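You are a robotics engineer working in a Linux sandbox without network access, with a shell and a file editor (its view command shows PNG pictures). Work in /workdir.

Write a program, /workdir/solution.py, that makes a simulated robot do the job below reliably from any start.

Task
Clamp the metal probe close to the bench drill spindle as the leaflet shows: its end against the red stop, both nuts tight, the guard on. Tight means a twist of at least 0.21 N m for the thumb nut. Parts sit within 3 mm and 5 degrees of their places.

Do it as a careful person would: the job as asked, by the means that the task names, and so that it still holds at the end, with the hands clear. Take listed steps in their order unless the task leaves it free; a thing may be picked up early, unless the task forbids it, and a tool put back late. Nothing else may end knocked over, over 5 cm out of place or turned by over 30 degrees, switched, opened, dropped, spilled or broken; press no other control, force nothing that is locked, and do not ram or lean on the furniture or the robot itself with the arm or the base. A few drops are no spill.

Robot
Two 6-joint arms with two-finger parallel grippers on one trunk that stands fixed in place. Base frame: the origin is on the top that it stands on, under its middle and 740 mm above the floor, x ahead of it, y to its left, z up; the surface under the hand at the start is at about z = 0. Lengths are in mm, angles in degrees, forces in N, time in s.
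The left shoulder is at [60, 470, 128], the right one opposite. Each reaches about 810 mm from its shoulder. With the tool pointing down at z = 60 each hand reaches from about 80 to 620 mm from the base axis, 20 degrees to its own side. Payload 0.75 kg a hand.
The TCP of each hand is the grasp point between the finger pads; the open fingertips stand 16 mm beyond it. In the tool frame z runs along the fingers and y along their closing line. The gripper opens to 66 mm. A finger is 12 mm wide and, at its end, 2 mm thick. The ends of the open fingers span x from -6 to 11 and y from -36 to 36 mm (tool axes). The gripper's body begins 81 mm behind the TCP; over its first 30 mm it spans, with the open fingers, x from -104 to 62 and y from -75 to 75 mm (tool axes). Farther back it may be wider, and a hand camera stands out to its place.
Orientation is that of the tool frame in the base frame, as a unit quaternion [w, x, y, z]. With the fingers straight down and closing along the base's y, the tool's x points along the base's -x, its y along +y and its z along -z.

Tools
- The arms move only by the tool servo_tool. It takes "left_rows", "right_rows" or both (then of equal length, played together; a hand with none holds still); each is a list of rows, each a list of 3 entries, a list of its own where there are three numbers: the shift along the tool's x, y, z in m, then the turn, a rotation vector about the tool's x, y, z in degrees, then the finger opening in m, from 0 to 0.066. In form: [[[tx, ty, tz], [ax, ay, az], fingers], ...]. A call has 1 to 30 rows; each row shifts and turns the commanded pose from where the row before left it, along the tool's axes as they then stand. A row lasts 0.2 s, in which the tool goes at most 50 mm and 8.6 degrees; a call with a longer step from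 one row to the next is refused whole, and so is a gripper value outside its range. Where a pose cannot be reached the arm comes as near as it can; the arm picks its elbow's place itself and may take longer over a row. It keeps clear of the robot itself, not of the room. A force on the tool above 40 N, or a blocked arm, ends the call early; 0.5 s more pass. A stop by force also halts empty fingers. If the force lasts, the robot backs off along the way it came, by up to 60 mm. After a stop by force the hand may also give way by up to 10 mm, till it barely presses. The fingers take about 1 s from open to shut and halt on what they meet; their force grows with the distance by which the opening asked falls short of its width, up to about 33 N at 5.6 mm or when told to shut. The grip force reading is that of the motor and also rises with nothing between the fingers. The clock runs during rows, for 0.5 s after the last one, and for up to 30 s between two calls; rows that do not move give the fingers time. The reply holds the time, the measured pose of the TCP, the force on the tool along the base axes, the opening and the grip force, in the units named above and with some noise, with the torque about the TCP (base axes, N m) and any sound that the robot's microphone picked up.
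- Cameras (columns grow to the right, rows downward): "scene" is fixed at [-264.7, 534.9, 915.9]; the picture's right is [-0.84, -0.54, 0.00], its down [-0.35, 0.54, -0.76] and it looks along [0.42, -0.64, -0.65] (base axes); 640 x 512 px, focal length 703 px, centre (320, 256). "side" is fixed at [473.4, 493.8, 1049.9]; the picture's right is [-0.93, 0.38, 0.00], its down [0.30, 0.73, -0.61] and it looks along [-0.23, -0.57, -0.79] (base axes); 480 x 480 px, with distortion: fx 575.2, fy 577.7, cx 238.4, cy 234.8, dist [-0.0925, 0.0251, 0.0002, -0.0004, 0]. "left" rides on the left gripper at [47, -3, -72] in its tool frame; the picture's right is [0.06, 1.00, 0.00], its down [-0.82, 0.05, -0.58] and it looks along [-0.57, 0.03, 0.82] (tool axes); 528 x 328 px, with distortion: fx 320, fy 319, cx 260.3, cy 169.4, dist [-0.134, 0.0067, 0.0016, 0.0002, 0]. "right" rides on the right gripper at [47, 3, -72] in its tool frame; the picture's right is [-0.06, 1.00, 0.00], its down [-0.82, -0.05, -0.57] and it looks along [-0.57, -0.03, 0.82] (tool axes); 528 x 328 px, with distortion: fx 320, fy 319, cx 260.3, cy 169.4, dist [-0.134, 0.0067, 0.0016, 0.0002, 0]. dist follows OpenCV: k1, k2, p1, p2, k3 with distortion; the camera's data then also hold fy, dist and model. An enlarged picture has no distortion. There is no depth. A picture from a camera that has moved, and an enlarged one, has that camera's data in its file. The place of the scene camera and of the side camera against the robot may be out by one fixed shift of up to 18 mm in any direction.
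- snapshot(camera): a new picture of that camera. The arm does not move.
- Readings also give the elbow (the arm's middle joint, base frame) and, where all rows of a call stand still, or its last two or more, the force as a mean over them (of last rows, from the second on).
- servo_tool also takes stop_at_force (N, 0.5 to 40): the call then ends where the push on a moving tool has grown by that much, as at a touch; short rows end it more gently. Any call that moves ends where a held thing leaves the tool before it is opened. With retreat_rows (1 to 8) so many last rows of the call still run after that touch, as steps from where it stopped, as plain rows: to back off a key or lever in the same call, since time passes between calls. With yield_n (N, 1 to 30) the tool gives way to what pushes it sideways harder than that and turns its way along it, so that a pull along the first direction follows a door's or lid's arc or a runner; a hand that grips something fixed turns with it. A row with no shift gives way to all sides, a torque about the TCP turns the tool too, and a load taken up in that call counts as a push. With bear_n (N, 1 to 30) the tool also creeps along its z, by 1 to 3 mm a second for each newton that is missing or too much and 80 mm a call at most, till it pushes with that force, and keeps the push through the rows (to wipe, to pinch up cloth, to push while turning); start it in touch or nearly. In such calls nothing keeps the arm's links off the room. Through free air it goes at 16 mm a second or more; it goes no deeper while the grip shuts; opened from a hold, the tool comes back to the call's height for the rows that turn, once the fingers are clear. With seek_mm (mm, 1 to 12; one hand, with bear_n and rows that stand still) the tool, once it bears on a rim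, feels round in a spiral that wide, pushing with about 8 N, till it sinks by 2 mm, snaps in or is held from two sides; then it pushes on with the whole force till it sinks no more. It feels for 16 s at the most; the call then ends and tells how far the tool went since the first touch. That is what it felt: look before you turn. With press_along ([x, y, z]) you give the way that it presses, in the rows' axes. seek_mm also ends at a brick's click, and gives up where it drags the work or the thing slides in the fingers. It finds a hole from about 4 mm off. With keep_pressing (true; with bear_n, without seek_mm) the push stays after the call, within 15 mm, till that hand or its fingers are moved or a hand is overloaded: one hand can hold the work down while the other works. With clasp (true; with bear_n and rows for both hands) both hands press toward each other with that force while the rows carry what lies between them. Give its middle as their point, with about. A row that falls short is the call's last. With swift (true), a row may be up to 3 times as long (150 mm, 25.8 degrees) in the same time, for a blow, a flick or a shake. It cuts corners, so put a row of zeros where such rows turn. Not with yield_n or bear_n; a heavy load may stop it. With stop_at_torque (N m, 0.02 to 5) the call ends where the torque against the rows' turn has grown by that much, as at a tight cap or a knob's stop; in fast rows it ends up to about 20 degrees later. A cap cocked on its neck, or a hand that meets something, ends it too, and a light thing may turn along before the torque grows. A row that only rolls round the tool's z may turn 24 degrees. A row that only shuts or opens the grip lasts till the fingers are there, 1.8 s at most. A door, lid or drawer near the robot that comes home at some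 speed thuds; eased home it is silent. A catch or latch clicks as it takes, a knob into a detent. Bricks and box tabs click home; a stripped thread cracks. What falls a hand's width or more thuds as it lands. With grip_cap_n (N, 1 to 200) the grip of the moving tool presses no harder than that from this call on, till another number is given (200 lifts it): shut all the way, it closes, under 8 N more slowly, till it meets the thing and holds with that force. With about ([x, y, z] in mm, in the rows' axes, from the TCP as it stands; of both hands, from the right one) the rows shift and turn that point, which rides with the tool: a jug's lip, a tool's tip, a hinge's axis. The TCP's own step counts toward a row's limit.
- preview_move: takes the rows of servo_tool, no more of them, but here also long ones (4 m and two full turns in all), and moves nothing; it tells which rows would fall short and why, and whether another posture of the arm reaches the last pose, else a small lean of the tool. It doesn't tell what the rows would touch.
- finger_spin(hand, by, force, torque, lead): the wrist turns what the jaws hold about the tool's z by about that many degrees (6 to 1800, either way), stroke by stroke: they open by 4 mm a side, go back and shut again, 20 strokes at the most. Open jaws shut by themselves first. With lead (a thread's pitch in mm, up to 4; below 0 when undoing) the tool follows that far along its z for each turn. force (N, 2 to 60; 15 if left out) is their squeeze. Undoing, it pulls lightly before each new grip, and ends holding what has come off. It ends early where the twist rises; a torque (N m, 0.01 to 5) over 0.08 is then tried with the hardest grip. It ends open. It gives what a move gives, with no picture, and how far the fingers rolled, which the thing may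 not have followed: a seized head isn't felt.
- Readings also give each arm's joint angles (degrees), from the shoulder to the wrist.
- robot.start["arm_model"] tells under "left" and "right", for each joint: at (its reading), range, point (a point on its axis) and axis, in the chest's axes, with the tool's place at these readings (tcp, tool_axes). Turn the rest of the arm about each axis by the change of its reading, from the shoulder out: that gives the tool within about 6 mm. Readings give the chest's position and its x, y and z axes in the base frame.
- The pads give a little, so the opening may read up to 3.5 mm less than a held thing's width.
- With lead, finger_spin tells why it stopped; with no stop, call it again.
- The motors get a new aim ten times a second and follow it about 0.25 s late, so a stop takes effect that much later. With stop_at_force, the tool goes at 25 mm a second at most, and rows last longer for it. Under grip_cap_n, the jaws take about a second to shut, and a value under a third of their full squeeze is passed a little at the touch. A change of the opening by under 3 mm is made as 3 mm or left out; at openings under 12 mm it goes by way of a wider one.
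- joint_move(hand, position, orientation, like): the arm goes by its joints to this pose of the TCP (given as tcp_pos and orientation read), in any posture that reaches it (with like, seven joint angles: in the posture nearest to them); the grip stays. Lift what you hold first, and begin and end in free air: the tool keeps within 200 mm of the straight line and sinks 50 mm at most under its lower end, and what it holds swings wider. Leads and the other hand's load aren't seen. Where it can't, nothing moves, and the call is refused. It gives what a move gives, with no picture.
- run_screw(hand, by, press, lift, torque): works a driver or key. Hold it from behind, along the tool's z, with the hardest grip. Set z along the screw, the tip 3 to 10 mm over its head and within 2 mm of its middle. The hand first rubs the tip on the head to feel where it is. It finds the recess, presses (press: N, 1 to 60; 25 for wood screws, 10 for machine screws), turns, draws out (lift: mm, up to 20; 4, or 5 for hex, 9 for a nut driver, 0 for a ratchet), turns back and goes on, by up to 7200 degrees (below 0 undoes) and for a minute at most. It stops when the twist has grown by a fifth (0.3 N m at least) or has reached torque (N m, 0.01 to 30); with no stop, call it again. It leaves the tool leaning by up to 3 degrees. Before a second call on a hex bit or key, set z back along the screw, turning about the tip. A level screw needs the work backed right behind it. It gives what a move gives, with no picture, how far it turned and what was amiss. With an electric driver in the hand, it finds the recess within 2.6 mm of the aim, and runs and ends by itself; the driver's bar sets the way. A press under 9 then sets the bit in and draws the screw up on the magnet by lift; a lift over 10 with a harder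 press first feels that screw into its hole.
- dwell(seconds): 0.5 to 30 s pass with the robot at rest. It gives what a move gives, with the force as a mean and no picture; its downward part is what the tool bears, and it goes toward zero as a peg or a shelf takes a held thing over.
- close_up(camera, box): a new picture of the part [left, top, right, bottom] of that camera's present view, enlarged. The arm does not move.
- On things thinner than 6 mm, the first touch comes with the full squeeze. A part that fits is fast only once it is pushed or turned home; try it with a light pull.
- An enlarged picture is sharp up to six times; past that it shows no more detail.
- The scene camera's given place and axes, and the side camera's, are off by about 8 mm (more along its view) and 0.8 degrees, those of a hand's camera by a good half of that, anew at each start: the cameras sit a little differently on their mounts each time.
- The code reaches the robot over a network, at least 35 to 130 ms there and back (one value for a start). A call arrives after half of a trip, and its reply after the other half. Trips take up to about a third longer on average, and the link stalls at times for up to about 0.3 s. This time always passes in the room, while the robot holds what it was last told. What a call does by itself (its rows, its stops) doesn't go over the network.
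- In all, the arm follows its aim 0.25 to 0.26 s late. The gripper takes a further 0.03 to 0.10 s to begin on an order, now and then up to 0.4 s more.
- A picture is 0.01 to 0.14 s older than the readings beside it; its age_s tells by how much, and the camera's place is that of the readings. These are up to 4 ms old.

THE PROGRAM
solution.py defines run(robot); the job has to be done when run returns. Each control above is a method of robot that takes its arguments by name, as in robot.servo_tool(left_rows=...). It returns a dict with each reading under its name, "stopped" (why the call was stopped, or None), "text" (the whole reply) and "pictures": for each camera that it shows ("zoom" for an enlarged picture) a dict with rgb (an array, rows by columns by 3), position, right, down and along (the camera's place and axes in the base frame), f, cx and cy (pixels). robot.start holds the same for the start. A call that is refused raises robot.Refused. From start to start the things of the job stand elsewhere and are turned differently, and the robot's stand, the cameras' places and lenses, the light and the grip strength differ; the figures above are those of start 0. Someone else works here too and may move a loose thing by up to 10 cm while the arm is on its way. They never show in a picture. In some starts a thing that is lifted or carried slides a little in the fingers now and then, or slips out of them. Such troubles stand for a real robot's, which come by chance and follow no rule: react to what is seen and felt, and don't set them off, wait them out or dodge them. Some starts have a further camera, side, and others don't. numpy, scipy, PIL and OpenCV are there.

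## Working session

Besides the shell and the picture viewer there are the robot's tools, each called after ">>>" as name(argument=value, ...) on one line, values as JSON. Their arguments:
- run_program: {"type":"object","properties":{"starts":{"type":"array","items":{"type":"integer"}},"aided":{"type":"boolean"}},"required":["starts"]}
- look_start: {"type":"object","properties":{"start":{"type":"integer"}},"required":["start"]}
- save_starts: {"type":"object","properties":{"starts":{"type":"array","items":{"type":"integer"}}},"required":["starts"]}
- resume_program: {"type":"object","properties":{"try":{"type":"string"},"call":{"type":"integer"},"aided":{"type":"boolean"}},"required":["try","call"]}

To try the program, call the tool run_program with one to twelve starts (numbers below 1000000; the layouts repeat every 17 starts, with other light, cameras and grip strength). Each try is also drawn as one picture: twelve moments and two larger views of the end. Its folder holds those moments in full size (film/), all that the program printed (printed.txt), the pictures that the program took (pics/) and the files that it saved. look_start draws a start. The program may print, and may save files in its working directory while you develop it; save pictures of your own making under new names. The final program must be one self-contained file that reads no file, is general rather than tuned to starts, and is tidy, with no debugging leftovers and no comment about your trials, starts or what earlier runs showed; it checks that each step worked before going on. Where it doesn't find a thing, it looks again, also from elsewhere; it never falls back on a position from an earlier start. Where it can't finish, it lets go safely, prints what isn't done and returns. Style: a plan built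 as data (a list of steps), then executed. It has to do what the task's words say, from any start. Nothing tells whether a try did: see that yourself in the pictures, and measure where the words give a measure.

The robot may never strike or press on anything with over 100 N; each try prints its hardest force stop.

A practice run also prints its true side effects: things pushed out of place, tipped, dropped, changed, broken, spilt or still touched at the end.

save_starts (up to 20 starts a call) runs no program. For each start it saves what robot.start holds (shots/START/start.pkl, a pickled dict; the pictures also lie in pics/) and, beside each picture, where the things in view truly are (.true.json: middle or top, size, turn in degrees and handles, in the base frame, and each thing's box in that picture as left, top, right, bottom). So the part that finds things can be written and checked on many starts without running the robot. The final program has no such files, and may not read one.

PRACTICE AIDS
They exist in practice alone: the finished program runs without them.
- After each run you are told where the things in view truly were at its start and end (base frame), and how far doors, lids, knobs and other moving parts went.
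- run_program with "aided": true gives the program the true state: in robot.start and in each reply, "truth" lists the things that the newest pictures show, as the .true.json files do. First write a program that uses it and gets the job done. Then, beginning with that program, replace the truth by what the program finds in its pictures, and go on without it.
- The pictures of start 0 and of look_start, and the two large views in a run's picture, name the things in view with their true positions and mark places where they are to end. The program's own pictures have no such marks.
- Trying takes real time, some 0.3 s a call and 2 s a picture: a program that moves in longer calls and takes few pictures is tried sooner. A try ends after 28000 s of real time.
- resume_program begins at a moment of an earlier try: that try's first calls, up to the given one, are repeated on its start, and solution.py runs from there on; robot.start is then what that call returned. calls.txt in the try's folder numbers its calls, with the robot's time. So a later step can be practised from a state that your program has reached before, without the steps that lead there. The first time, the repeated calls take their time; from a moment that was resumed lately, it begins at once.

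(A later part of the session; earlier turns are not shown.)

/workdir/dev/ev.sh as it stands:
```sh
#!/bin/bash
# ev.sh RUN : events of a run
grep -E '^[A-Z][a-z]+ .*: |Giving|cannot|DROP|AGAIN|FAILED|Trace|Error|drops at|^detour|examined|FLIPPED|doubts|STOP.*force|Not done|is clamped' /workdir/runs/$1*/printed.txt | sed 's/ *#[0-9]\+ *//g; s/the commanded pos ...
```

>>> run_program(starts=[413,424,425,426,427,428,429,430,431,432,433,434])

```text
start 413: the program ran to its end; ended at 1175 s after 861 calls; force stops 0; side effects: none; picture: runs/025_start413/film.png
truly, at the start (base frame, mm): probe cradle middle [198.0, 51.0, 12.0], turned -126.0 degrees; strap clamp middle [145.0, -371.0, 5.0], turned -83.0 degrees; clamp collar middle [254.0, -393.0, 5.0], turned 60.0 degrees; probe cradle middle [190.0, -71.0, 12.0], turned -107.0 degrees; strap clamp middle [193.0, -445.0, 5.0], turned -114.0 degrees; clamp collar middle [262.0, -491.0, 5.0], turned 69.0 degrees; end stop middle [294.0, -26.0, 18.0], turned 62.0 degrees; spark guard middle [415.0, 8.0, 29.0], turned -84.0 degrees; short metal probe middle [189.0, -204.0, 26.0], turned -85.0 degrees; thumb nut middle [407.0, -406.0, 10.0], turned 112.0 degrees; thumb nut middle [343.0, -440.0, 10.0], turned 114.0 degrees; cylinder barrel middle [430.0, 485.0, 35.0], turned -90.0 degrees; rear head middle [237.0, 479.0, 12.0], turned -85.0 degrees; knurled bolt middle [401.0, 257.0, 67.0], turned 90.0 degrees; piston middle [420.0, 565.0, 56.0], turned -90.0 degrees; knurled bolt middle [401.0, 212.0, 67.0], turned 90.0 degrees
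truly, at the end (base frame, mm): probe cradle middle [310.0, -281.0, 28.0], turned -90.0 degrees; strap clamp middle [309.0, -281.0, 46.0], turned -90.0 degrees; clamp collar middle [311.0, -194.0, 56.0], turned -89.0 degrees; probe cradle middle [310.0, -195.0, 28.0], turned -90.0 degrees; strap clamp middle [309.0, -194.0, 46.0], turned -90.0 degrees; clamp collar middle [312.0, -281.0, 56.0], turned 85.0 degrees; end stop middle [330.0, -323.0, 34.0], turned -36.0 degrees; spark guard middle [286.0, -117.0, 45.0], turned -90.0 degrees; short metal probe middle [330.0, -222.0, 39.0], turned 90.0 degrees; thumb nut middle [311.0, -281.0, 70.0], turned -98.0 degrees; thumb nut middle [311.0, -195.0, 70.0], turned 87.0 degrees; cylinder barrel middle [430.0, 485.0, 35.0], turned -90.0 degrees; rear head middle [237.0, 479.0, 12.0], turned -85.0 degrees; knurled bolt middle [401.0, 257.0, 67.0], turned 90.0 degrees; piston middle [420.0, 565.0, 56.0], turned -90.0 degrees; knurled bolt middle [401.0, 212.0, 67.0], turned 90.0 degrees

start 424: the program ran to its end; ended at 1344 s after 884 calls; force stops 0; side effects: none; picture: runs/025_start424/film.png
truly, at the start (base frame, mm): probe cradle middle [173.0, 12.0, 12.0], turned -88.0 degrees; strap clamp middle [183.0, -400.0, 5.0], turned -100.0 degrees; clamp collar middle [250.0, -405.0, 5.0], turned 91.0 degrees; probe cradle middle [108.0, -121.0, 12.0], turned -102.0 degrees; strap clamp middle [203.0, -477.0, 5.0], turned -85.0 degrees; clamp collar middle [311.0, -382.0, 5.0], turned 93.0 degrees; end stop middle [222.0, -88.0, 18.0], turned 73.0 degrees; spark guard middle [326.0, -9.0, 29.0], turned -60.0 degrees; short metal probe middle [193.0, -263.0, 26.0], turned -113.0 degrees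; thumb nut middle [354.0, -408.0, 10.0], turned 83.0 degrees; thumb nut middle [373.0, -465.0, 10.0], turned 118.0 degrees; cylinder barrel middle [430.0, 485.0, 35.0], turned -90.0 degrees; rear head middle [237.0, 479.0, 12.0], turned -85.0 degrees; return spring middle [245.0, 560.0, 20.0], turned -90.0 degrees; knurled bolt middle [401.0, 257.0, 67.0], turned 90.0 degrees; piston middle [420.0, 565.0, 56.0], turned -90.0 degrees
truly, at the end (base frame, mm): probe cradle middle [310.0, -281.0, 28.0], turned -90.0 degrees; strap clamp middle [309.0, -281.0, 46.0], turned -90.0 degrees; clamp collar middle [311.0, -194.0, 56.0], turned -88.0 degrees; probe cradle middle [310.0, -195.0, 28.0], turned -90.0 degrees; strap clamp middle [309.0, -195.0, 46.0], turned -90.0 degrees; clamp collar middle [312.0, -281.0, 56.0], turned 64.0 degrees; end stop middle [330.0, -323.0, 34.0], turned -16.0 degrees; spark guard middle [286.0, -117.0, 45.0], turned -90.0 degrees; short metal probe middle [330.0, -222.0, 39.0], turned 90.0 degrees; thumb nut middle [311.0, -195.0, 70.0], turned 36.0 degrees; thumb nut middle [311.0, -281.0, 70.0], turned 141.0 degrees; cylinder barrel middle [430.0, 485.0, 35.0], turned -90.0 degrees; rear head middle [237.0, 479.0, 12.0], turned -85.0 degrees; return spring middle [245.0, 560.0, 20.0], turned -90.0 degrees; knurled bolt middle [401.0, 257.0, 67.0], turned 90.0 degrees; piston middle [420.0, 565.0, 56.0], turned -90.0 degrees

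start 425: the program ran to its end; ended at 1235 s after 821 calls; force stops 0; side effects: none; picture: runs/025_start425/film.png
truly, at the start (base frame, mm): probe cradle middle [244.0, 88.0, 12.0], turned -85.0 degrees; strap clamp middle [144.0, -351.0, 5.0], turned -117.0 degrees; clamp collar middle [228.0, -373.0, 5.0], turned 74.0 degrees; probe cradle middle [206.0, -47.0, 12.0], turned -58.0 degrees; strap clamp middle [225.0, -424.0, 5.0], turned -101.0 degrees; clamp collar middle [235.0, -481.0, 5.0], turned 109.0 degrees; end stop middle [287.0, -2.0, 18.0], turned 83.0 degrees; spark guard middle [438.0, 17.0, 29.0], turned -50.0 degrees; short metal probe middle [194.0, -215.0, 26.0], turned -83.0 degrees; thumb nut middle [374.0, -401.0, 10.0], turned 70.0 degrees; thumb nut middle [412.0, -483.0, 10.0], turned 56.0 degrees; cylinder barrel middle [430.0, 485.0, 35.0], turned -90.0 degrees; knurled bolt middle [401.0, 257.0, 67.0], turned 90.0 degrees; rear head middle [237.0, 479.0, 12.0], turned -85.0 degrees; return spring middle [245.0, 560.0, 20.0], turned -90.0 degrees; piston middle [420.0, 565.0, 56.0], turned -90.0 degrees
truly, at the end (base frame, mm): probe cradle middle [310.0, -281.0, 28.0], turned -90.0 degrees; strap clamp middle [309.0, -280.0, 46.0], turned -90.0 degrees; clamp collar middle [311.0, -195.0, 56.0], turned -47.0 degrees; probe cradle middle [310.0, -195.0, 28.0], turned -90.0 degrees; strap clamp middle [309.0, -195.0, 46.0], turned -90.0 degrees; clamp collar middle [312.0, -281.0, 56.0], turned 152.0 degrees; end stop middle [330.0, -323.0, 34.0], turned 173.0 degrees; spark guard middle [286.0, -117.0, 45.0], turned -90.0 degrees; short metal probe middle [330.0, -221.0, 39.0], turned 90.0 degrees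; thumb nut middle [311.0, -281.0, 70.0], turned -151.0 degrees; thumb nut middle [311.0, -195.0, 70.0], turned -137.0 degrees; cylinder barrel middle [430.0, 485.0, 35.0], turned -90.0 degrees; knurled bolt middle [401.0, 257.0, 67.0], turned 90.0 degrees; rear head middle [237.0, 479.0, 12.0], turned -85.0 degrees; return spring middle [245.0, 560.0, 20.0], turned -90.0 degrees; piston middle [420.0, 565.0, 56.0], turned -90.0 degrees

start 426: the program ran to its end; ended at 1208 s after 739 calls; force stops 0; side effects: none; picture: runs/025_start426/film.png
truly, at the start (base frame, mm): probe cradle middle [269.0, 36.0, 12.0], turned -94.0 degrees; strap clamp middle [156.0, -315.0, 5.0], turned -95.0 degrees; clamp collar middle [285.0, -383.0, 5.0], turned 84.0 degrees; probe cradle middle [232.0, -56.0, 12.0], turned -75.0 degrees; strap clamp middle [215.0, -398.0, 5.0], turned -66.0 degrees; clamp collar middle [365.0, -481.0, 5.0], turned 105.0 degrees; end stop middle [307.0, -28.0, 18.0], turned 114.0 degrees; spark guard middle [391.0, 5.0, 29.0], turned -96.0 degrees; short metal probe middle [198.0, -195.0, 26.0], turned -85.0 degrees; thumb nut middle [361.0, -409.0, 10.0], turned 81.0 degrees; thumb nut middle [286.0, -503.0, 10.0], turned 66.0 degrees; cylinder barrel middle [430.0, 485.0, 35.0], turned -90.0 degrees; rear head middle [237.0, 479.0, 12.0], turned -85.0 degrees; return spring middle [245.0, 560.0, 20.0], turned -90.0 degrees; knurled bolt middle [401.0, 257.0, 67.0], turned 90.0 degrees; piston middle [420.0, 565.0, 56.0], turned -90.0 degrees
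truly, at the end (base frame, mm): probe cradle middle [310.0, -281.0, 28.0], turned -90.0 degrees; strap clamp middle [309.0, -281.0, 46.0], turned -89.0 degrees; clamp collar middle [312.0, -195.0, 56.0], turned -110.0 degrees; probe cradle middle [310.0, -195.0, 28.0], turned -90.0 degrees; strap clamp middle [308.0, -195.0, 46.0], turned -90.0 degrees; clamp collar middle [312.0, -281.0, 56.0], turned -61.0 degrees; end stop middle [330.0, -323.0, 34.0], turned -6.0 degrees; spark guard middle [286.0, -117.0, 45.0], turned -90.0 degrees; short metal probe middle [330.0, -222.0, 39.0], turned 90.0 degrees; thumb nut middle [311.0, -281.0, 70.0], turned -81.0 degrees; thumb nut middle [311.0, -195.0, 70.0], turned -95.0 degrees; cylinder barrel middle [430.0, 485.0, 35.0], turned -90.0 degrees; rear head middle [237.0, 479.0, 12.0], turned -85.0 degrees; return spring middle [245.0, 560.0, 20.0], turned -90.0 degrees; knurled bolt middle [401.0, 257.0, 67.0], turned 90.0 degrees; piston middle [420.0, 565.0, 56.0], turned -90.0 degrees

start 427: the program ran to its end; ended at 1274 s after 886 calls; force stops 0; side effects: none; picture: runs/025_start427/film.png
truly, at the start (base frame, mm): probe cradle middle [280.0, 83.0, 12.0], turned -122.0 degrees; strap clamp middle [128.0, -333.0, 5.0], turned -65.0 degrees; clamp collar middle [292.0, -389.0, 5.0], turned 78.0 degrees; probe cradle middle [112.0, -170.0, 12.0], turned -109.0 degrees; strap clamp middle [231.0, -380.0, 5.0], turned -113.0 degrees; clamp collar middle [205.0, -459.0, 5.0], turned 69.0 degrees; end stop middle [413.0, -29.0, 18.0], turned 73.0 degrees; spark guard middle [305.0, -7.0, 29.0], turned -125.0 degrees; short metal probe middle [206.0, -243.0, 26.0], turned -84.0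 degrees; thumb nut middle [352.0, -404.0, 10.0], turned 100.0 degrees; thumb nut middle [352.0, -488.0, 10.0], turned 72.0 degrees; cylinder barrel middle [430.0, 485.0, 35.0], turned -90.0 degrees; rear head middle [237.0, 479.0, 12.0], turned -85.0 degrees; return spring middle [245.0, 560.0, 20.0], turned -90.0 degrees; knurled bolt middle [401.0, 257.0, 67.0], turned 90.0 degrees; piston middle [420.0, 565.0, 56.0], turned -90.0 degrees
truly, at the end (base frame, mm): probe cradle middle [310.0, -281.0, 28.0], turned -90.0 degrees; strap clamp middle [308.0, -280.0, 46.0], turned -89.0 degrees; clamp collar middle [311.0, -194.0, 56.0], turned 138.0 degrees; probe cradle middle [310.0, -195.0, 28.0], turned -90.0 degrees; strap clamp middle [308.0, -194.0, 46.0], turned -90.0 degrees; clamp collar middle [312.0, -281.0, 56.0], turned 57.0 degrees; end stop middle [330.0, -323.0, 34.0], turned -120.0 degrees; spark guard middle [286.0, -117.0, 45.0], turned -90.0 degrees; short metal probe middle [330.0, -221.0, 39.0], turned 90.0 degrees; thumb nut middle [311.0, -195.0, 70.0], turned 50.0 degrees; thumb nut middle [311.0, -281.0, 70.0], turned -119.0 degrees; cylinder barrel middle [430.0, 485.0, 35.0], turned -90.0 degrees; rear head middle [237.0, 479.0, 12.0], turned -85.0 degrees; return spring middle [245.0, 560.0, 20.0], turned -90.0 degrees; knurled bolt middle [401.0, 257.0, 67.0], turned 90.0 degrees; piston middle [420.0, 565.0, 56.0], turned -90.0 degrees

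start 428: the program ran to its end; ended at 1149 s after 720 calls; force stops 0; side effects: none; picture: runs/025_start428/film.png
truly, at the start (base frame, mm): probe cradle middle [256.0, 76.0, 12.0], turned -74.0 degrees; strap clamp middle [173.0, -366.0, 5.0], turned -63.0 degrees; clamp collar middle [179.0, -288.0, 5.0], turned 52.0 degrees; probe cradle middle [162.0, -23.0, 12.0], turned -81.0 degrees; strap clamp middle [285.0, -494.0, 5.0], turned -72.0 degrees; clamp collar middle [298.0, -398.0, 5.0], turned 109.0 degrees; end stop middle [280.0, -33.0, 18.0], turned 119.0 degrees; spark guard middle [411.0, 4.0, 29.0], turned -102.0 degrees; short metal probe middle [196.0, -185.0, 26.0], turned -77.0 degrees; thumb nut middle [414.0, -388.0, 10.0], turned 66.0 degrees; thumb nut middle [355.0, -463.0, 10.0], turned 103.0 degrees; cylinder barrel middle [430.0, 485.0, 35.0], turned -90.0 degrees; rear head middle [237.0, 479.0, 12.0], turned -85.0 degrees; return spring middle [245.0, 560.0, 20.0], turned -90.0 degrees; knurled bolt middle [401.0, 257.0, 67.0], turned 90.0 degrees; piston middle [420.0, 565.0, 56.0], turned -90.0 degrees
truly, at the end (base frame, mm): probe cradle middle [310.0, -195.0, 28.0], turned -90.0 degrees; strap clamp middle [309.0, -280.0, 46.0], turned -89.0 degrees; clamp collar middle [312.0, -281.0, 56.0], turned 63.0 degrees; probe cradle middle [310.0, -281.0, 28.0], turned -90.0 degrees; strap clamp middle [309.0, -194.0, 46.0], turned -90.0 degrees; clamp collar middle [312.0, -195.0, 56.0], turned 108.0 degrees; end stop middle [330.0, -323.0, 34.0], turned 60.0 degrees; spark guard middle [286.0, -117.0, 45.0], turned -91.0 degrees; short metal probe middle [330.0, -221.0, 39.0], turned 90.0 degrees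; thumb nut middle [311.0, -281.0, 70.0], turned -99.0 degrees; thumb nut middle [311.0, -195.0, 70.0], turned 62.0 degrees; cylinder barrel middle [430.0, 485.0, 35.0], turned -90.0 degrees; rear head middle [237.0, 479.0, 12.0], turned -85.0 degrees; return spring middle [245.0, 560.0, 20.0], turned -90.0 degrees; knurled bolt middle [401.0, 257.0, 67.0], turned 90.0 degrees; piston middle [420.0, 565.0, 56.0], turned -90.0 degrees

start 429: the program ran to its end; ended at 1271 s after 763 calls; force stops 0; side effects: none; picture: runs/025_start429/film.png
truly, at the start (base frame, mm): probe cradle middle [111.0, -9.0, 12.0], turned -68.0 degrees; strap clamp middle [224.0, -387.0, 5.0], turned -105.0 degrees; clamp collar middle [203.0, -338.0, 5.0], turned 90.0 degrees; probe cradle middle [104.0, -144.0, 12.0], turned -61.0 degrees; strap clamp middle [117.0, -338.0, 5.0], turned -59.0 degrees; clamp collar middle [298.0, -452.0, 5.0], turned 57.0 degrees; end stop middle [270.0, -12.0, 18.0], turned 59.0 degrees; spark guard middle [445.0, -9.0, 29.0], turned -79.0 degrees; short metal probe middle [206.0, -239.0, 26.0], turned -91.0 degrees; thumb nut middle [430.0, -385.0, 10.0], turned 83.0 degrees; thumb nut middle [377.0, -431.0, 10.0], turned 89.0 degrees; cylinder barrel middle [430.0, 485.0, 35.0], turned -90.0 degrees; rear head middle [237.0, 479.0, 12.0], turned -85.0 degrees; return spring middle [245.0, 560.0, 20.0], turned -90.0 degrees; knurled bolt middle [401.0, 257.0, 67.0], turned 90.0 degrees; piston middle [420.0, 565.0, 56.0], turned -90.0 degrees
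truly, at the end (base frame, mm): probe cradle middle [310.0, -281.0, 28.0], turned -90.0 degrees; strap clamp middle [309.0, -195.0, 46.0], turned -90.0 degrees; clamp collar middle [311.0, -194.0, 56.0], turned -146.0 degrees; probe cradle middle [310.0, -195.0, 28.0], turned -90.0 degrees; strap clamp middle [309.0, -281.0, 46.0], turned -89.0 degrees; clamp collar middle [311.0, -280.0, 56.0], turned -3.0 degrees; end stop middle [330.0, -323.0, 34.0], turned -168.0 degrees; spark guard middle [286.0, -117.0, 45.0], turned 90.0 degrees; short metal probe middle [330.0, -222.0, 39.0], turned 90.0 degrees; thumb nut middle [311.0, -195.0, 70.0], turned 83.0 degrees; thumb nut middle [311.0, -281.0, 70.0], turned -126.0 degrees; cylinder barrel middle [430.0, 485.0, 35.0], turned -90.0 degrees; rear head middle [237.0, 479.0, 12.0], turned -85.0 degrees; return spring middle [245.0, 560.0, 20.0], turned -90.0 degrees; knurled bolt middle [401.0, 257.0, 67.0], turned 90.0 degrees; piston middle [420.0, 565.0, 56.0], turned -90.0 degrees

start 430: the program ran to its end; ended at 1506 s after 1078 calls; force stops 0; side effects: none; picture: runs/025_start430/film.png
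truly, at the start (base frame, mm): probe cradle middle [198.0, 51.0, 12.0], turned -126.0 degrees; strap clamp middle [145.0, -371.0, 5.0], turned -83.0 degrees; clamp collar middle [254.0, -393.0, 5.0], turned 60.0 degrees; probe cradle middle [190.0, -71.0, 12.0], turned -107.0 degrees; strap clamp middle [193.0, -445.0, 5.0], turned -114.0 degrees; clamp collar middle [262.0, -491.0, 5.0], turned 69.0 degrees; end stop middle [294.0, -26.0, 18.0], turned 62.0 degrees; spark guard middle [415.0, 8.0, 29.0], turned -84.0 degrees; short metal probe middle [189.0, -204.0, 26.0], turned -85.0 degrees; thumb nut middle [407.0, -406.0, 10.0], turned 112.0 degrees; thumb nut middle [343.0, -440.0, 10.0], turned 114.0 degrees; cylinder barrel middle [430.0, 485.0, 35.0], turned -90.0 degrees; rear head middle [237.0, 479.0, 12.0], turned -85.0 degrees; knurled bolt middle [401.0, 257.0, 67.0], turned 90.0 degrees; piston middle [420.0, 565.0, 56.0], turned -90.0 degrees; small probe rest middle [189.0, -204.0, 14.0], turned -85.0 degrees
truly, at the end (base frame, mm): probe cradle middle [310.0, -281.0, 28.0], turned -90.0 degrees; strap clamp middle [309.0, -280.0, 46.0], turned -90.0 degrees; clamp collar middle [311.0, -194.0, 56.0], turned 151.0 degrees; probe cradle middle [310.0, -195.0, 28.0], turned -90.0 degrees; strap clamp middle [309.0, -195.0, 46.0], turned -90.0 degrees; clamp collar middle [311.0, -281.0, 56.0], turned 130.0 degrees; end stop middle [330.0, -323.0, 34.0], turned -42.0 degrees; spark guard middle [286.0, -117.0, 45.0], turned -90.0 degrees; short metal probe middle [330.0, -222.0, 39.0], turned 90.0 degrees; thumb nut middle [311.0, -195.0, 70.0], turned 101.0 degrees; thumb nut middle [311.0, -281.0, 70.0], turned 56.0 degrees; cylinder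 barrel middle [430.0, 485.0, 35.0], turned -90.0 degrees; rear head middle [237.0, 479.0, 12.0], turned -85.0 degrees; knurled bolt middle [401.0, 257.0, 67.0], turned 90.0 degrees; piston middle [420.0, 565.0, 56.0], turned -90.0 degrees; knurled bolt middle [401.0, 212.0, 67.0], turned 90.0 degrees

start 431: the program ran to its end; ended at 1279 s after 838 calls; force stops 0; side effects: none; picture: runs/025_start431/film.png
truly, at the start (base frame, mm): probe cradle middle [203.0, 56.0, 12.0], turned -105.0 degrees; strap clamp middle [94.0, -320.0, 5.0], turned -61.0 degrees; clamp collar middle [284.0, -404.0, 5.0], turned 127.0 degrees; probe cradle middle [86.0, -171.0, 12.0], turned -91.0 degrees; strap clamp middle [158.0, -378.0, 5.0], turned -90.0 degrees; clamp collar middle [222.0, -358.0, 5.0], turned 60.0 degrees; end stop middle [309.0, 24.0, 18.0], turned 96.0 degrees; spark guard middle [391.0, 13.0, 29.0], turned -98.0 degrees; short metal probe middle [205.0, -257.0, 26.0], turned -82.0 degrees; thumb nut middle [378.0, -409.0, 10.0], turned 77.0 degrees; thumb nut middle [420.0, -474.0, 10.0], turned 112.0 degrees; cylinder barrel middle [430.0, 485.0, 35.0], turned -90.0 degrees; rear head middle [237.0, 479.0, 12.0], turned -85.0 degrees; knurled bolt middle [401.0, 257.0, 67.0], turned 90.0 degrees; piston middle [420.0, 565.0, 56.0], turned -90.0 degrees; leaflet middle [577.0, -303.0, 133.0], turned -88.0 degrees
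truly, at the end (base frame, mm): probe cradle middle [311.0, -281.0, 28.0], turned -90.0 degrees; strap clamp middle [309.0, -194.0, 46.0], turned -90.0 degrees; clamp collar middle [311.0, -195.0, 56.0], turned -130.0 degrees; probe cradle middle [310.0, -195.0, 28.0], turned -90.0 degrees; strap clamp middle [309.0, -280.0, 46.0], turned -90.0 degrees; clamp collar middle [312.0, -280.0, 56.0], turned 30.0 degrees; end stop middle [330.0, -323.0, 34.0], turned -76.0 degrees; spark guard middle [286.0, -117.0, 45.0], turned -90.0 degrees; short metal probe middle [330.0, -222.0, 39.0], turned 90.0 degrees; thumb nut middle [311.0, -195.0, 70.0], turned 31.0 degrees; thumb nut middle [311.0, -281.0, 70.0], turned -91.0 degrees; cylinder barrel middle [430.0, 485.0, 35.0], turned -90.0 degrees; rear head middle [237.0, 479.0, 12.0], turned -85.0 degrees; knurled bolt middle [401.0, 257.0, 67.0], turned 90.0 degrees; piston middle [420.0, 565.0, 56.0], turned -90.0 degrees; leaflet middle [577.0, -303.0, 133.0], turned -88.0 degrees

start 432: the program ran to its end; ended at 1568 s after 994 calls; force stops 0; side effects: none; picture: runs/025_start432/film.png
truly, at the start (base frame, mm): probe cradle middle [187.0, 49.0, 12.0], turned -99.0 degrees; strap clamp middle [196.0, -352.0, 5.0], turned -119.0 degrees; clamp collar middle [352.0, -407.0, 5.0], turned 99.0 degrees; probe cradle middle [209.0, -56.0, 12.0], turned -121.0 degrees; strap clamp middle [98.0, -347.0, 5.0], turned -102.0 degrees; clamp collar middle [199.0, -467.0, 5.0], turned 119.0 degrees; end stop middle [422.0, -26.0, 18.0], turned 105.0 degrees; spark guard middle [293.0, 18.0, 29.0], turned -119.0 degrees; short metal probe middle [143.0, -214.0, 26.0], turned -54.0 degrees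; thumb nut middle [411.0, -412.0, 10.0], turned 88.0 degrees; thumb nut middle [304.0, -508.0, 10.0], turned 102.0 degrees; cylinder barrel middle [430.0, 485.0, 35.0], turned -90.0 degrees; rear head middle [237.0, 479.0, 12.0], turned -85.0 degrees; knurled bolt middle [401.0, 257.0, 67.0], turned 90.0 degrees; piston middle [420.0, 565.0, 56.0], turned -90.0 degrees; knurled bolt middle [401.0, 212.0, 67.0], turned 90.0 degrees
truly, at the end (base frame, mm): probe cradle middle [310.0, -281.0, 28.0], turned -90.0 degrees; strap clamp middle [309.0, -195.0, 46.0], turned -90.0 degrees; clamp collar middle [311.0, -195.0, 56.0], turned 21.0 degrees; probe cradle middle [310.0, -195.0, 28.0], turned -90.0 degrees; strap clamp middle [309.0, -280.0, 46.0], turned -90.0 degrees; clamp collar middle [311.0, -280.0, 56.0], turned 73.0 degrees; end stop middle [330.0, -322.0, 34.0], turned -121.0 degrees; spark guard middle [286.0, -117.0, 45.0], turned -90.0 degrees; short metal probe middle [330.0, -220.0, 39.0], turned 90.0 degrees; thumb nut middle [311.0, -195.0, 70.0], turned -106.0 degrees; thumb nut middle [311.0, -281.0, 70.0], turned 144.0 degrees; cylinder barrel middle [430.0, 485.0, 35.0], turned -90.0 degrees; rear head middle [237.0, 479.0, 12.0], turned -85.0 degrees; knurled bolt middle [401.0, 257.0, 67.0], turned 90.0 degrees; piston middle [420.0, 565.0, 56.0], turned -90.0 degrees; knurled bolt middle [401.0, 212.0, 67.0], turned 90.0 degrees

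start 433: the program ran to its end; ended at 1328 s after 920 calls; force stops 0; side effects: none; picture: runs/025_start433/film.png
truly, at the start (base frame, mm): probe cradle middle [279.0, 65.0, 12.0], turned -79.0 degrees; strap clamp middle [203.0, -381.0, 5.0], turned -101.0 degrees; clamp collar middle [229.0, -424.0, 5.0], turned 90.0 degrees; probe cradle middle [212.0, 10.0, 12.0], turned -100.0 degrees; strap clamp middle [337.0, -496.0, 5.0], turned -90.0 degrees; clamp collar middle [280.0, -424.0, 5.0], turned 54.0 degrees; end stop middle [399.0, 15.0, 18.0], turned 93.0 degrees; spark guard middle [298.0, -2.0, 29.0], turned -92.0 degrees; short metal probe middle [155.0, -198.0, 26.0], turned -81.0 degrees; thumb nut middle [355.0, -394.0, 10.0], turned 67.0 degrees; thumb nut middle [436.0, -463.0, 10.0], turned 92.0 degrees; cylinder barrel middle [430.0, 485.0, 35.0], turned -90.0 degrees; rear head middle [237.0, 479.0, 12.0], turned -85.0 degrees; return spring middle [245.0, 560.0, 20.0], turned -90.0 degrees; knurled bolt middle [401.0, 257.0, 67.0], turned 90.0 degrees; piston middle [420.0, 565.0, 56.0], turned -90.0 degrees
truly, at the end (base frame, mm): probe cradle middle [310.0, -195.0, 28.0], turned -90.0 degrees; strap clamp middle [308.0, -280.0, 46.0], turned -89.0 degrees; clamp collar middle [311.0, -280.0, 56.0], turned 75.0 degrees; probe cradle middle [310.0, -281.0, 28.0], turned -90.0 degrees; strap clamp middle [309.0, -195.0, 46.0], turned -90.0 degrees; clamp collar middle [311.0, -194.0, 56.0], turned 142.0 degrees; end stop middle [330.0, -323.0, 34.0], turned -132.0 degrees; spark guard middle [286.0, -117.0, 45.0], turned -90.0 degrees; short metal probe middle [330.0, -221.0, 39.0], turned 90.0 degrees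; thumb nut middle [311.0, -195.0, 70.0], turned 24.0 degrees; thumb nut middle [311.0, -281.0, 70.0], turned -59.0 degrees; cylinder barrel middle [430.0, 485.0, 35.0], turned -90.0 degrees; rear head middle [237.0, 479.0, 12.0], turned -85.0 degrees; return spring middle [245.0, 560.0, 20.0], turned -90.0 degrees; knurled bolt middle [401.0, 257.0, 67.0], turned 90.0 degrees; piston middle [420.0, 565.0, 56.0], turned -90.0 degrees

start 434: the program ran to its end; ended at 1131 s after 713 calls; force stops 1, the hardest at 40 N; side effects: none; picture: runs/025_start434/film.png
truly, at the start (base frame, mm): probe cradle middle [316.0, 92.0, 12.0], turned -93.0 degrees; strap clamp middle [187.0, -310.0, 5.0], turned -113.0 degrees; clamp collar middle [229.0, -423.0, 5.0], turned 111.0 degrees; probe cradle middle [117.0, -148.0, 12.0], turned -59.0 degrees; strap clamp middle [215.0, -492.0, 5.0], turned -110.0 degrees; clamp collar middle [322.0, -436.0, 5.0], turned 114.0 degrees; end stop middle [215.0, -36.0, 18.0], turned 101.0 degrees; spark guard middle [294.0, 15.0, 29.0], turned -94.0 degrees; short metal probe middle [207.0, -181.0, 26.0], turned -94.0 degrees; thumb nut middle [403.0, -387.0, 10.0], turned 82.0 degrees; thumb nut middle [293.0, -496.0, 10.0], turned 64.0 degrees; cylinder barrel middle [430.0, 485.0, 35.0], turned -90.0 degrees; rear head middle [237.0, 479.0, 12.0], turned -85.0 degrees; knurled bolt middle [401.0, 257.0, 67.0], turned 90.0 degrees; piston middle [420.0, 565.0, 56.0], turned -90.0 degrees; knurled bolt middle [401.0, 212.0, 67.0], turned 90.0 degrees
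truly, at the end (base frame, mm): probe cradle middle [310.0, -281.0, 28.0], turned -90.0 degrees; strap clamp middle [309.0, -195.0, 46.0], turned -89.0 degrees; clamp collar middle [311.0, -195.0, 56.0], turned 20.0 degrees; probe cradle middle [310.0, -195.0, 28.0], turned -90.0 degrees; strap clamp middle [309.0, -280.0, 46.0], turned -89.0 degrees; clamp collar middle [311.0, -281.0, 56.0], turned -37.0 degrees; end stop middle [330.0, -323.0, 34.0], turned -140.0 degrees; spark guard middle [286.0, -117.0, 45.0], turned -90.0 degrees; short metal probe middle [330.0, -221.0, 39.0], turned -90.0 degrees; thumb nut middle [311.0, -281.0, 70.0], turned -123.0 degrees; thumb nut middle [311.0, -195.0, 70.0], turned -97.0 degrees; cylinder barrel middle [430.0, 485.0, 35.0], turned -90.0 degrees; knurled bolt middle [401.0, 257.0, 67.0], turned 90.0 degrees; rear head middle [237.0, 479.0, 12.0], turned -85.0 degrees; piston middle [420.0, 565.0, 56.0], turned -90.0 degrees; knurled bolt middle [401.0, 212.0, 67.0], turned 90.0 degrees
```

```bash
cd /workdir; for s in 413 424 425 426 427 428 429 430 431 432 433 434; do echo "--- $s"; dev/ev.sh 025_start$s; grep TWISTS runs/025_start$s/printed.txt | sed 's/.*TWISTS//' | awk '{a[NR]=$0; n[NR]=NF} END{for(i=1;i<=NR;i++) if(i==NR|| length(a[i+1])<length(a[i])) print "   ", a[i]}'; done
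```

```text
--- 413
detour [186.95 -65.56  12.  ] (0, 0.0, 0, 0.0) 0 [120.5  -59.13   0.     0.     0.    60.  ]
detour [ 195.62 -440.66    5.12] (40, 0.0, 0, 0.0) 40 [ 400.   -482.37    1.04    1.49    1.49  -89.99]
detour [ 145.96 -367.14    5.12] (30, 0.0, 36, 0.0) 30 [ 182.05 -341.18    1.04    0.5     1.86  -30.  ]
Tighten the thumb nut by the drill: tight at 0.34 N m
Tighten the thumb nut by the end stop: tight at 0.50 N m
The probe is clamped and the guard is on.
     [0.34 0.37]
     [0.51 0.5 ]
--- 424
detour [  98.74 -116.05   12.  ] (0, 0.0, 0, 0.0) 0 [ 121. -140.    0.    0.    0.    0.]
detour [ 198.46 -472.67    5.12] (35, 0.0, 0, 0.0) 35 [ 282.37 -480.      1.04    0.      1.9     0.  ]
Put on the thumb nut by the end stop: the thumb nut slipped out of the fingers
examined [ 415.97 -458.95    9.9 ] [-0.    0.01 -1.  ] 0.5 2
detour [ 415.97 -458.95    9.5 ] (-140, 6.0, 0.0, 0.0) -140 [ 395.25 -451.77   14.3    87.75   23.51   23.51]
examined [ 397.54 -371.27    9.76] [-0. -0. -1.] 0.52 2
Put on the thumb nut by the end stop: the thumb nut is not where it was
detour [ 397.54 -371.27    9.5 ] (-140, 6.0, 0.0, 0.0) -140 [ 375.25 -408.23   14.3    29.58  110.4   110.4 ]
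Tighten the thumb nut by the drill: tight at 0.39 N m
Tighten the thumb nut by the end stop: tight at 0.45 N m
detour [312.05  -1.93  29.  ] (5, 6.0, 0, 0.0) 5 [ 140. -140.    0.    0.    0.    0.]
The probe is clamped and the guard is on.
     [0.2  0.39 0.47]
     [0.45 0.45]
--- 425
detour [248.47  84.1   12.  ] (-170, 0.0, 0, 0.0) -170 [120.5  -79.13  24.   155.88  90.     0.  ]
measure [249.86  84.42  -1.92  -0.09  -1.03   3.84] 0.68 2.0 FLIPPED
examined [248.8   84.6    9.75] [ 0.01 -0.    1.  ] 0.71 2
Fit the cradle by the end stop: the cradle lies the other way round
detour [ 224.52 -426.19    5.12] (20, 0.0, 0, 0.0) 20 [ 322.37 -480.      1.04    0.      1.9     0.  ]
detour [ 145.08 -352.09    5.12] (30, 6.0, 0.0, 0.0) 30 [ 122.05 -101.18    1.04    0.5     1.86  -30.  ]
Tighten the thumb nut by the drill: tight at 0.39 N m
Tighten the thumb nut by the end stop: tight at 0.36 N m
detour [442.37  11.91  29.  ] (-30, 12.0, 0, -23.799999999999997) -30 [ 120. -100.    0.    0.    0.   30.]
The probe is clamped and the guard is on.
     [0.39 0.48]
     [0.48 0.36]
--- 426
detour [ 219.66 -395.72    5.12] (10, 0.0, 0, 0.0) 10 [ 221.18 -397.95    1.04   -0.99    1.72   59.99]
Tighten the thumb nut by the drill: tight at 0.38 N m
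Tighten the thumb nut by the end stop: tight at 0.38 N m
The probe is clamped and the guard is on.
     [0.38 0.43]
     [0.38 0.45]
--- 427
detour [276.39  90.28  12.  ] (15, 0.0, -30, 0.0) 15 [ 121. -120.    0.    0.    0.    0.]
detour [ 234.24 -372.96    5.12] (0, 0.0, 0, 0.0) 0 [ 122.37 -140.      1.04    0.      1.9     0.  ]
Fit the strap by the end stop: the strap slipped out of the fingers
examined [ 124.96 -300.49    5.42] [ 0.01 -0.   -1.  ] 0.75 2
detour [ 124.96 -300.49    6.  ] (-135, 0.0, -36, 0.0) -135 [ 116. -140.   28.    0.   90.    0.]
detour [ 120.  -140.    30.5] (55, 0.0, 0, 0.0) 45 [ 122.37 -140.      1.04    0.      1.9     0.  ]
Tighten the thumb nut by the drill: tight at 0.37 N m
Tighten the thumb nut by the end stop: tight at 0.38 N m
The probe is clamped and the guard is on.
     [0.37 0.37]
     [0.46 0.38]
--- 428
Tighten the thumb nut by the drill: tight at 0.36 N m
Tighten the thumb nut by the end stop: tight at 0.32 N m
The probe is clamped and the guard is on.
     [0.19 0.38 0.36]
     [0.32 0.36]
--- 429
detour [ 226.02 -391.97    5.12] (0, 0.0, 0, 0.0) 0 [ 122.37 -160.      1.04    0.      1.9     0.  ]
Tighten the thumb nut by the drill: tight at 0.41 N m
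Tighten the thumb nut by the end stop: tight at 0.45 N m
detour [453.02 -18.55  29.  ] (40, 12.0, 44, 23.799999999999997) 40 [ 120. -140.    0.    0.    0.   30.]
The probe is clamped and the guard is on.
     [0.41 0.52]
     [0.45 0.52]
--- 430
detour [186.35 -66.27  12.  ] (0, 0.0, 0, 0.0) 0 [120.5  -59.13   0.     0.     0.    60.  ]
detour [ 194.41 -440.58    5.12] (40, 0.0, 0, 0.0) 40 [ 400.   -482.37    1.04    1.49    1.49  -89.99]
detour [ 145.04 -367.54    5.12] (30, 0.0, 36, 0.0) 30 [ 182.05 -341.18    1.04    0.5     1.86  -30.  ]
Tighten the thumb nut by the drill: tight at 0.25 N m
Tighten the thumb nut by the end stop: tight at 0.32 N m
The probe is clamped and the guard is on.
     [0.22 0.25 0.22 0.18 0.18 0.19 0.22 0.25]
     [0.25 0.26 0.36 0.32]
--- 431
detour [  94.51 -321.94    5.12] (30, 0.0, 0, 0.0) 30 [ 122.05 -141.18    1.04    0.5     1.86  -30.  ]
detour [ 157.92 -380.16    5.12] (30, 0.0, 36, 0.0) 30 [ 122.05 -141.18    1.04    0.5     1.86  -30.  ]
Tighten the thumb nut by the drill: tight at 0.52 N m
Tighten the thumb nut by the end stop: tight at 0.35 N m
The probe is clamped and the guard is on.
     [0.54 0.52]
     [0.39 0.35]
--- 432
examined [162.23 -41.71  14.88] [0. 0. 1.] 0.6 2
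Fit the cradle by the end stop: the cradle is not where it was
detour [ 195.76 -353.73    5.12] (35, 0.0, 0, 0.0) 35 [ 200.   -162.37    1.04    1.49    1.49  -89.99]
detour [  96.72 -348.21    5.12] (35, 6.0, 0.0, 0.0) 35 [ 202.37 -160.      1.04    0.      1.9     0.  ]
Tighten the thumb nut by the drill: tight at 0.26 N m
Tighten the thumb nut by the end stop: tight at 0.35 N m
Fit the guard: the fingers missed the guard
examined [296.63 -11.34  30.64] [ 0.01 -0.    1.  ] 0.63 2
Fit the guard: the guard is not where it was
The probe is clamped and the guard is on.
     [0.22 0.26 0.24 0.2  0.21 0.2  0.26 0.29]
     [0.35 0.36]
--- 433
Tighten the thumb nut by the drill: tight at 0.27 N m
Tighten the thumb nut by the end stop: tight at 0.35 N m
The probe is clamped and the guard is on.
     [0.22 0.27 0.23 0.27 0.24 0.2  0.19 0.2 ]
     [0.3  0.35 0.35]
--- 434
STOP stopped in row 4 (right hand): the force on the tool passed its limit at 40 N (the readings are from after the stop); 
Fit the cradle by the end stop: the arm met something on its way
Tighten the thumb nut by the drill: tight at 0.36 N m
Tighten the thumb nut by the end stop: tight at 0.45 N m
The probe is clamped and the guard is on.
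     [0.36 0.37]
     [0.45 0.46]
```

```bash
cd /workdir; for s in 430 432 433 429; do echo "--- $s"; grep -E 'stroke|FELT|Tighten|  nut ' runs/025_start$s/printed.txt | sed 's/ *#[0-9]\+ *//g' | awk '/stroke/{print} /FELT/{print} /Tighten/{print}' | cut -c1-210; grep gripped runs/025_start$s/printed.txt | tail -3 | cut -c1-100; done
```

```text
--- 430
===== Tighten the thumb nut by the drill
  stroke 90 35 [ 30.88  17.47 100.95  31.9   79.8   54.12]
  FELT [-0.26  0.29  0.3   0.31  0.27  0.28  0.24  0.32  0.32  0.27  0.26  0.29  0.32  0.28  0.26  0.3   0.2   0.35  0.3   0.33  0.27  0.29]
  FELT [-0.22  0.48  0.43  0.44  0.47  0.46  0.52  0.48  0.48  0.54  0.49  0.49  0.47  0.49  0.46  0.46  0.44  0.26  0.44  0.4   0.43  0.38]
  FELT [-0.03  0.43  0.45  0.4   0.37  0.28  0.34  0.31  0.43  0.51  0.51  0.55  0.53  0.58  0.47  0.45  0.47  0.43  0.45  0.31  0.45  0.42]
  FELT [0.04 0.48 0.38 0.46 0.41 0.33 0.38 0.33 0.3  0.39 0.45 0.45 0.52 0.45 0.49 0.52 0.46 0.46 0.47 0.44 0.33 0.44]
  FELT [-0.22  0.43  0.39  0.34  0.37  0.37  0.34  0.34  0.26  0.29  0.28  0.43  0.5   0.49  0.4   0.41  0.46  0.41  0.4   0.43  0.36  0.24]
  FELT [-0.15  0.48  0.36  0.34  0.33  0.33  0.35  0.35  0.25  0.25  0.24  0.27  0.35  0.43  0.41  0.55  0.36  0.4   0.48  0.44  0.25  0.31]
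  FELT [-0.12  0.51  0.46  0.38  0.37  0.31  0.11  0.3   0.25  0.31  0.22  0.17  0.21  0.34  0.42  0.45  0.43  0.5   0.35  0.38  0.32  0.31]
  FELT [-0.24  0.58  0.45  0.4   0.41  0.42  0.34  0.29  0.33  0.28  0.29  0.24  0.26  0.23  0.41  0.39  0.58  0.43  0.52  0.44  0.27  0.45]
  FELT [0.04 0.41 0.59 0.56 0.52 0.49 0.5  0.43 0.45 0.42 0.41 0.35 0.4  0.32 0.33 0.43 0.47 0.48 0.45 0.54 0.53 0.53]
Tighten the thumb nut by the drill: tight at 0.25 N m
===== Tighten the thumb nut by the end stop
  stroke 165 35 [40.13 22.61 92.76 -3.31 99.48 -5.22]
  FELT [0.04 0.07 0.04 0.03 0.05 0.05 0.03 0.07 0.1  0.06 0.13 0.09 0.1  0.16 0.11 0.05 0.08 0.11 0.15 0.12 0.13 0.2 ]
  FELT [0.02 0.19 0.13 0.1  0.1  0.07 0.15 0.18 0.25 0.3  0.3  0.29 0.4  0.36 0.36 0.3  0.3  0.31 0.28 0.28 0.28 0.32]
  FELT [0.01 0.28 0.24 0.2  0.22 0.13 0.16 0.13 0.13 0.1  0.12 0.09 0.12 0.19 0.27 0.35 0.35 0.38 0.36 0.37 0.35 0.33]
  FELT [-0.05  0.43  0.39  0.31  0.28  0.25  0.25  0.19  0.23  0.21  0.18  0.12  0.07  0.21  0.23  0.33  0.34  0.4   0.47  0.35  0.36  0.34]
  FELT [-0.02  0.29  0.35  0.39  0.4   0.31  0.28  0.25  0.24  0.22  0.25  0.24  0.22  0.16  0.11  0.23  0.26  0.38  0.37  0.42  0.44  0.42]
Tighten the thumb nut by the end stop: tight at 0.32 N m
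  gripped 29.2 21.1 [ 1.36  1.02  0.84  0.14  0.22 -0.36]
  gripped 29.2 20.6 [ 0.47  2.03  0.75 -0.23  0.11 -0.26]
  gripped 61.6 21.4 [ 0.64 -1.94  0.28  0.17  0.03 -0.1 ]
--- 432
===== Tighten the thumb nut by the drill
  stroke 90 35 [ 29.7   16.67 102.22  31.92  79.43  53.82]
  FELT [-0.24  0.28  0.3   0.24  0.28  0.27  0.3   0.29  0.27  0.32  0.28  0.27  0.23  0.31  0.3   0.33  0.26  0.31  0.21  0.25  0.31  0.3 ]
  FELT [-0.27  0.33  0.33  0.3   0.32  0.35  0.26  0.38  0.37  0.4   0.4   0.38  0.41  0.36  0.4   0.41  0.44  0.52  0.44  0.52  0.36  0.51]
  FELT [-0.13  0.39  0.33  0.35  0.38  0.48  0.46  0.45  0.54  0.53  0.56  0.54  0.48  0.52  0.48  0.44  0.45  0.37  0.48  0.39  0.35  0.39]
  FELT [-0.06  0.42  0.48  0.48  0.49  0.41  0.39  0.4   0.38  0.38  0.4   0.5   0.5   0.49  0.59  0.55  0.38  0.47  0.4   0.49  0.34  0.3 ]
  FELT [-0.14  0.33  0.34  0.41  0.42  0.35  0.37  0.35  0.28  0.27  0.21  0.29  0.33  0.4   0.55  0.48  0.53  0.44  0.4   0.36  0.45  0.38]
  FELT [0.05 0.51 0.42 0.45 0.37 0.44 0.29 0.32 0.24 0.35 0.24 0.28 0.24 0.35 0.46 0.5  0.53 0.52 0.41 0.4  0.38 0.33]
  FELT [-0.16  0.45  0.5   0.45  0.4   0.48  0.34  0.33  0.33  0.3   0.3   0.29  0.19  0.36  0.45  0.56  0.45  0.47  0.44  0.42  0.41  0.39]
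  FELT [-0.1   0.57  0.53  0.49  0.36  0.4   0.4   0.39  0.31  0.26  0.27  0.25  0.22  0.3   0.39  0.48  0.48  0.6   0.44  0.38  0.48  0.4 ]
  FELT [0.06 0.57 0.55 0.57 0.52 0.48 0.45 0.38 0.4  0.33 0.24 0.34 0.28 0.2  0.3  0.35 0.42 0.56 0.54 0.62 0.44 0.36]
Tighten the thumb nut by the drill: tight at 0.26 N m
===== Tighten the thumb nut by the end stop
  stroke 165 35 [39.05 21.77 94.15 -3.27 98.93 -5.14]
  FELT [0.06 0.04 0.05 0.02 0.04 0.03 0.03 0.08 0.08 0.07 0.08 0.13 0.1  0.09 0.06 0.06 0.11 0.12 0.16 0.15 0.12 0.12]
  FELT [0.06 0.29 0.39 0.39 0.39 0.37 0.29 0.23 0.28 0.27 0.28 0.2  0.17 0.07 0.17 0.28 0.38 0.46 0.46 0.47 0.45 0.45]
  FELT [0.02 0.24 0.31 0.35 0.41 0.4  0.33 0.31 0.32 0.32 0.32 0.27 0.24 0.21 0.21 0.14 0.2  0.35 0.4  0.48 0.51 0.48]
Tighten the thumb nut by the end stop: tight at 0.35 N m
  gripped 29.2 25.0 [-2.15  0.54 -0.71  0.06 -0.36 -0.21]
  gripped 0.0 18.1 [ 2.43 -5.12 -4.18  1.22 -0.64  1.26]
  gripped 61.2 24.5 [ 0.    0.76  2.39 -0.14  0.1   0.13]
--- 433
===== Tighten the thumb nut by the drill
  stroke 90 35 [ 29.75  17.17 101.44  31.82  79.77  53.81]
  FELT [-0.21  0.3   0.3   0.21  0.32  0.34  0.3   0.01  0.31  0.28  0.32  0.21  0.36  0.32  0.23  0.21  0.31  0.32  0.36  0.31  0.28  0.34]
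  FELT [-0.26  0.38  0.38  0.34  0.38  0.35  0.39  0.43  0.32  0.4   0.45  0.44  0.49  0.43  0.49  0.53  0.44  0.51  0.52  0.42  0.54  0.56]
  FELT [-0.33  0.3   0.38  0.47  0.52  0.49  0.52  0.52  0.5   0.44  0.48  0.47  0.46  0.46  0.41  0.25  0.42  0.33  0.38  0.47  0.55  0.52]
  FELT [-0.31  0.39  0.31  0.31  0.4   0.4   0.49  0.42  0.46  0.48  0.51  0.47  0.49  0.41  0.45  0.35  0.37  0.49  0.33  0.36  0.46  0.52]
  FELT [-0.11  0.39  0.39  0.35  0.33  0.37  0.47  0.5   0.48  0.55  0.49  0.5   0.49  0.43  0.36  0.43  0.45  0.4   0.44  0.37  0.37  0.44]
  FELT [-0.09  0.47  0.4   0.42  0.39  0.24  0.36  0.46  0.5   0.45  0.5   0.4   0.46  0.48  0.39  0.36  0.28  0.39  0.27  0.32  0.37  0.36]
  FELT [-0.33  0.36  0.28  0.27  0.32  0.37  0.34  0.34  0.45  0.41  0.53  0.48  0.46  0.39  0.44  0.34  0.31  0.35  0.14  0.25  0.38  0.33]
  FELT [-0.13  0.37  0.35  0.28 -0.03  0.25  0.31  0.14  0.37  0.37  0.46  0.51  0.52  0.39  0.46  0.38  0.3   0.29  0.35  0.19  0.45  0.23]
  FELT [-0.18  0.39  0.27  0.34  0.3   0.29  0.23  0.23  0.24  0.32  0.45  0.59  0.48  0.45  0.42  0.44  0.39  0.32  0.45  0.27  0.28  0.26]
Tighten the thumb nut by the drill: tight at 0.27 N m
===== Tighten the thumb nut by the end stop
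  stroke 165 35 [39.08 22.24 93.38 -3.43 99.22 -5.4 ]
  FELT [0.09 0.06 0.06 0.05 0.1  0.08 0.03 0.07 0.08 0.09 0.07 0.13 0.11 0.13 0.04 0.12 0.11 0.11 0.15 0.14 0.15 0.15]
  FELT [0.03 0.27 0.22 0.23 0.18 0.1  0.08 0.11 0.09 0.17 0.26 0.35 0.36 0.43 0.43 0.37 0.37 0.33 0.3  0.34 0.29 0.26]
  FELT [0.1  0.31 0.29 0.25 0.16 0.2  0.16 0.14 0.15 0.15 0.12 0.13 0.3  0.39 0.45 0.48 0.45 0.38 0.38 0.36 0.31 0.34]
  FELT [0.03 0.42 0.32 0.28 0.27 0.28 0.21 0.14 0.15 0.15 0.18 0.14 0.14 0.22 0.34 0.44 0.49 0.49 0.39 0.41 0.41 0.41]
Tighten the thumb nut by the end stop: tight at 0.35 N m
  gripped 29.0 20.8 [ 0.13 -0.13  1.22 -0.31 -0.14 -0.06]
  gripped 29.2 21.4 [-0.38 -1.05  0.67 -0.05  0.08  0.26]
  gripped 61.4 21.6 [ 0.54 -0.89 -0.27  0.52  0.02 -0.07]
--- 429
===== Tighten the thumb nut by the drill
  stroke 90 35 [ 28.57  16.71 102.15  31.77  79.65  53.5 ]
  FELT [-0.09  0.23  0.23  0.24  0.24  0.29  0.29  0.24  0.27  0.29  0.27  0.31  0.14  0.05  0.31  0.3   0.15  0.27  0.24  0.28  0.3   0.22]
  FELT [-0.31  0.38  0.38  0.39  0.4   0.44  0.4   0.48  0.46  0.5   0.44  0.44  0.47  0.43  0.51  0.57  0.63  0.51  0.63  0.64  0.66  0.68]
  FELT [-0.19  0.5   0.37  0.5   0.5   0.62  0.63  0.69  0.67  0.7   0.81  0.74  0.68  0.61  0.61  0.65  0.6   0.6   0.61  0.51  0.51  0.46]
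Tighten the thumb nut by the drill: tight at 0.41 N m
===== Tighten the thumb nut by the end stop
  stroke 165 35 [37.97 21.74 94.2  -3.5  98.9  -5.5 ]
  FELT [0.01 0.05 0.05 0.06 0.04 0.06 0.07 0.09 0.11 0.06 0.08 0.11 0.14 0.07 0.12 0.16 0.1  0.17 0.15 0.13 0.15 0.16]
  FELT [-0.07  0.23  0.24  0.19  0.1   0.29  0.19  0.33  0.36  0.4   0.39  0.46  0.5   0.52  0.54  0.58  0.61  0.6   0.58  0.54  0.55  0.5 ]
  FELT [0.02 0.43 0.49 0.55 0.52 0.46 0.5  0.46 0.46 0.44 0.4  0.41 0.34 0.36 0.28 0.24 0.37 0.42 0.5  0.61 0.7  0.68]
Tighten the thumb nut by the end stop: tight at 0.45 N m
  gripped 28.5 32.7 [ 0.62  0.21  0.56 -0.02  0.22 -0.21]
  gripped 1.9 33.2 [ 3.36 -8.17 -1.55  1.25 -0.12  0.26]
  gripped 61.4 32.8 [-0.09  2.47  0.62 -0.38 -0.03  0.1 ]
```

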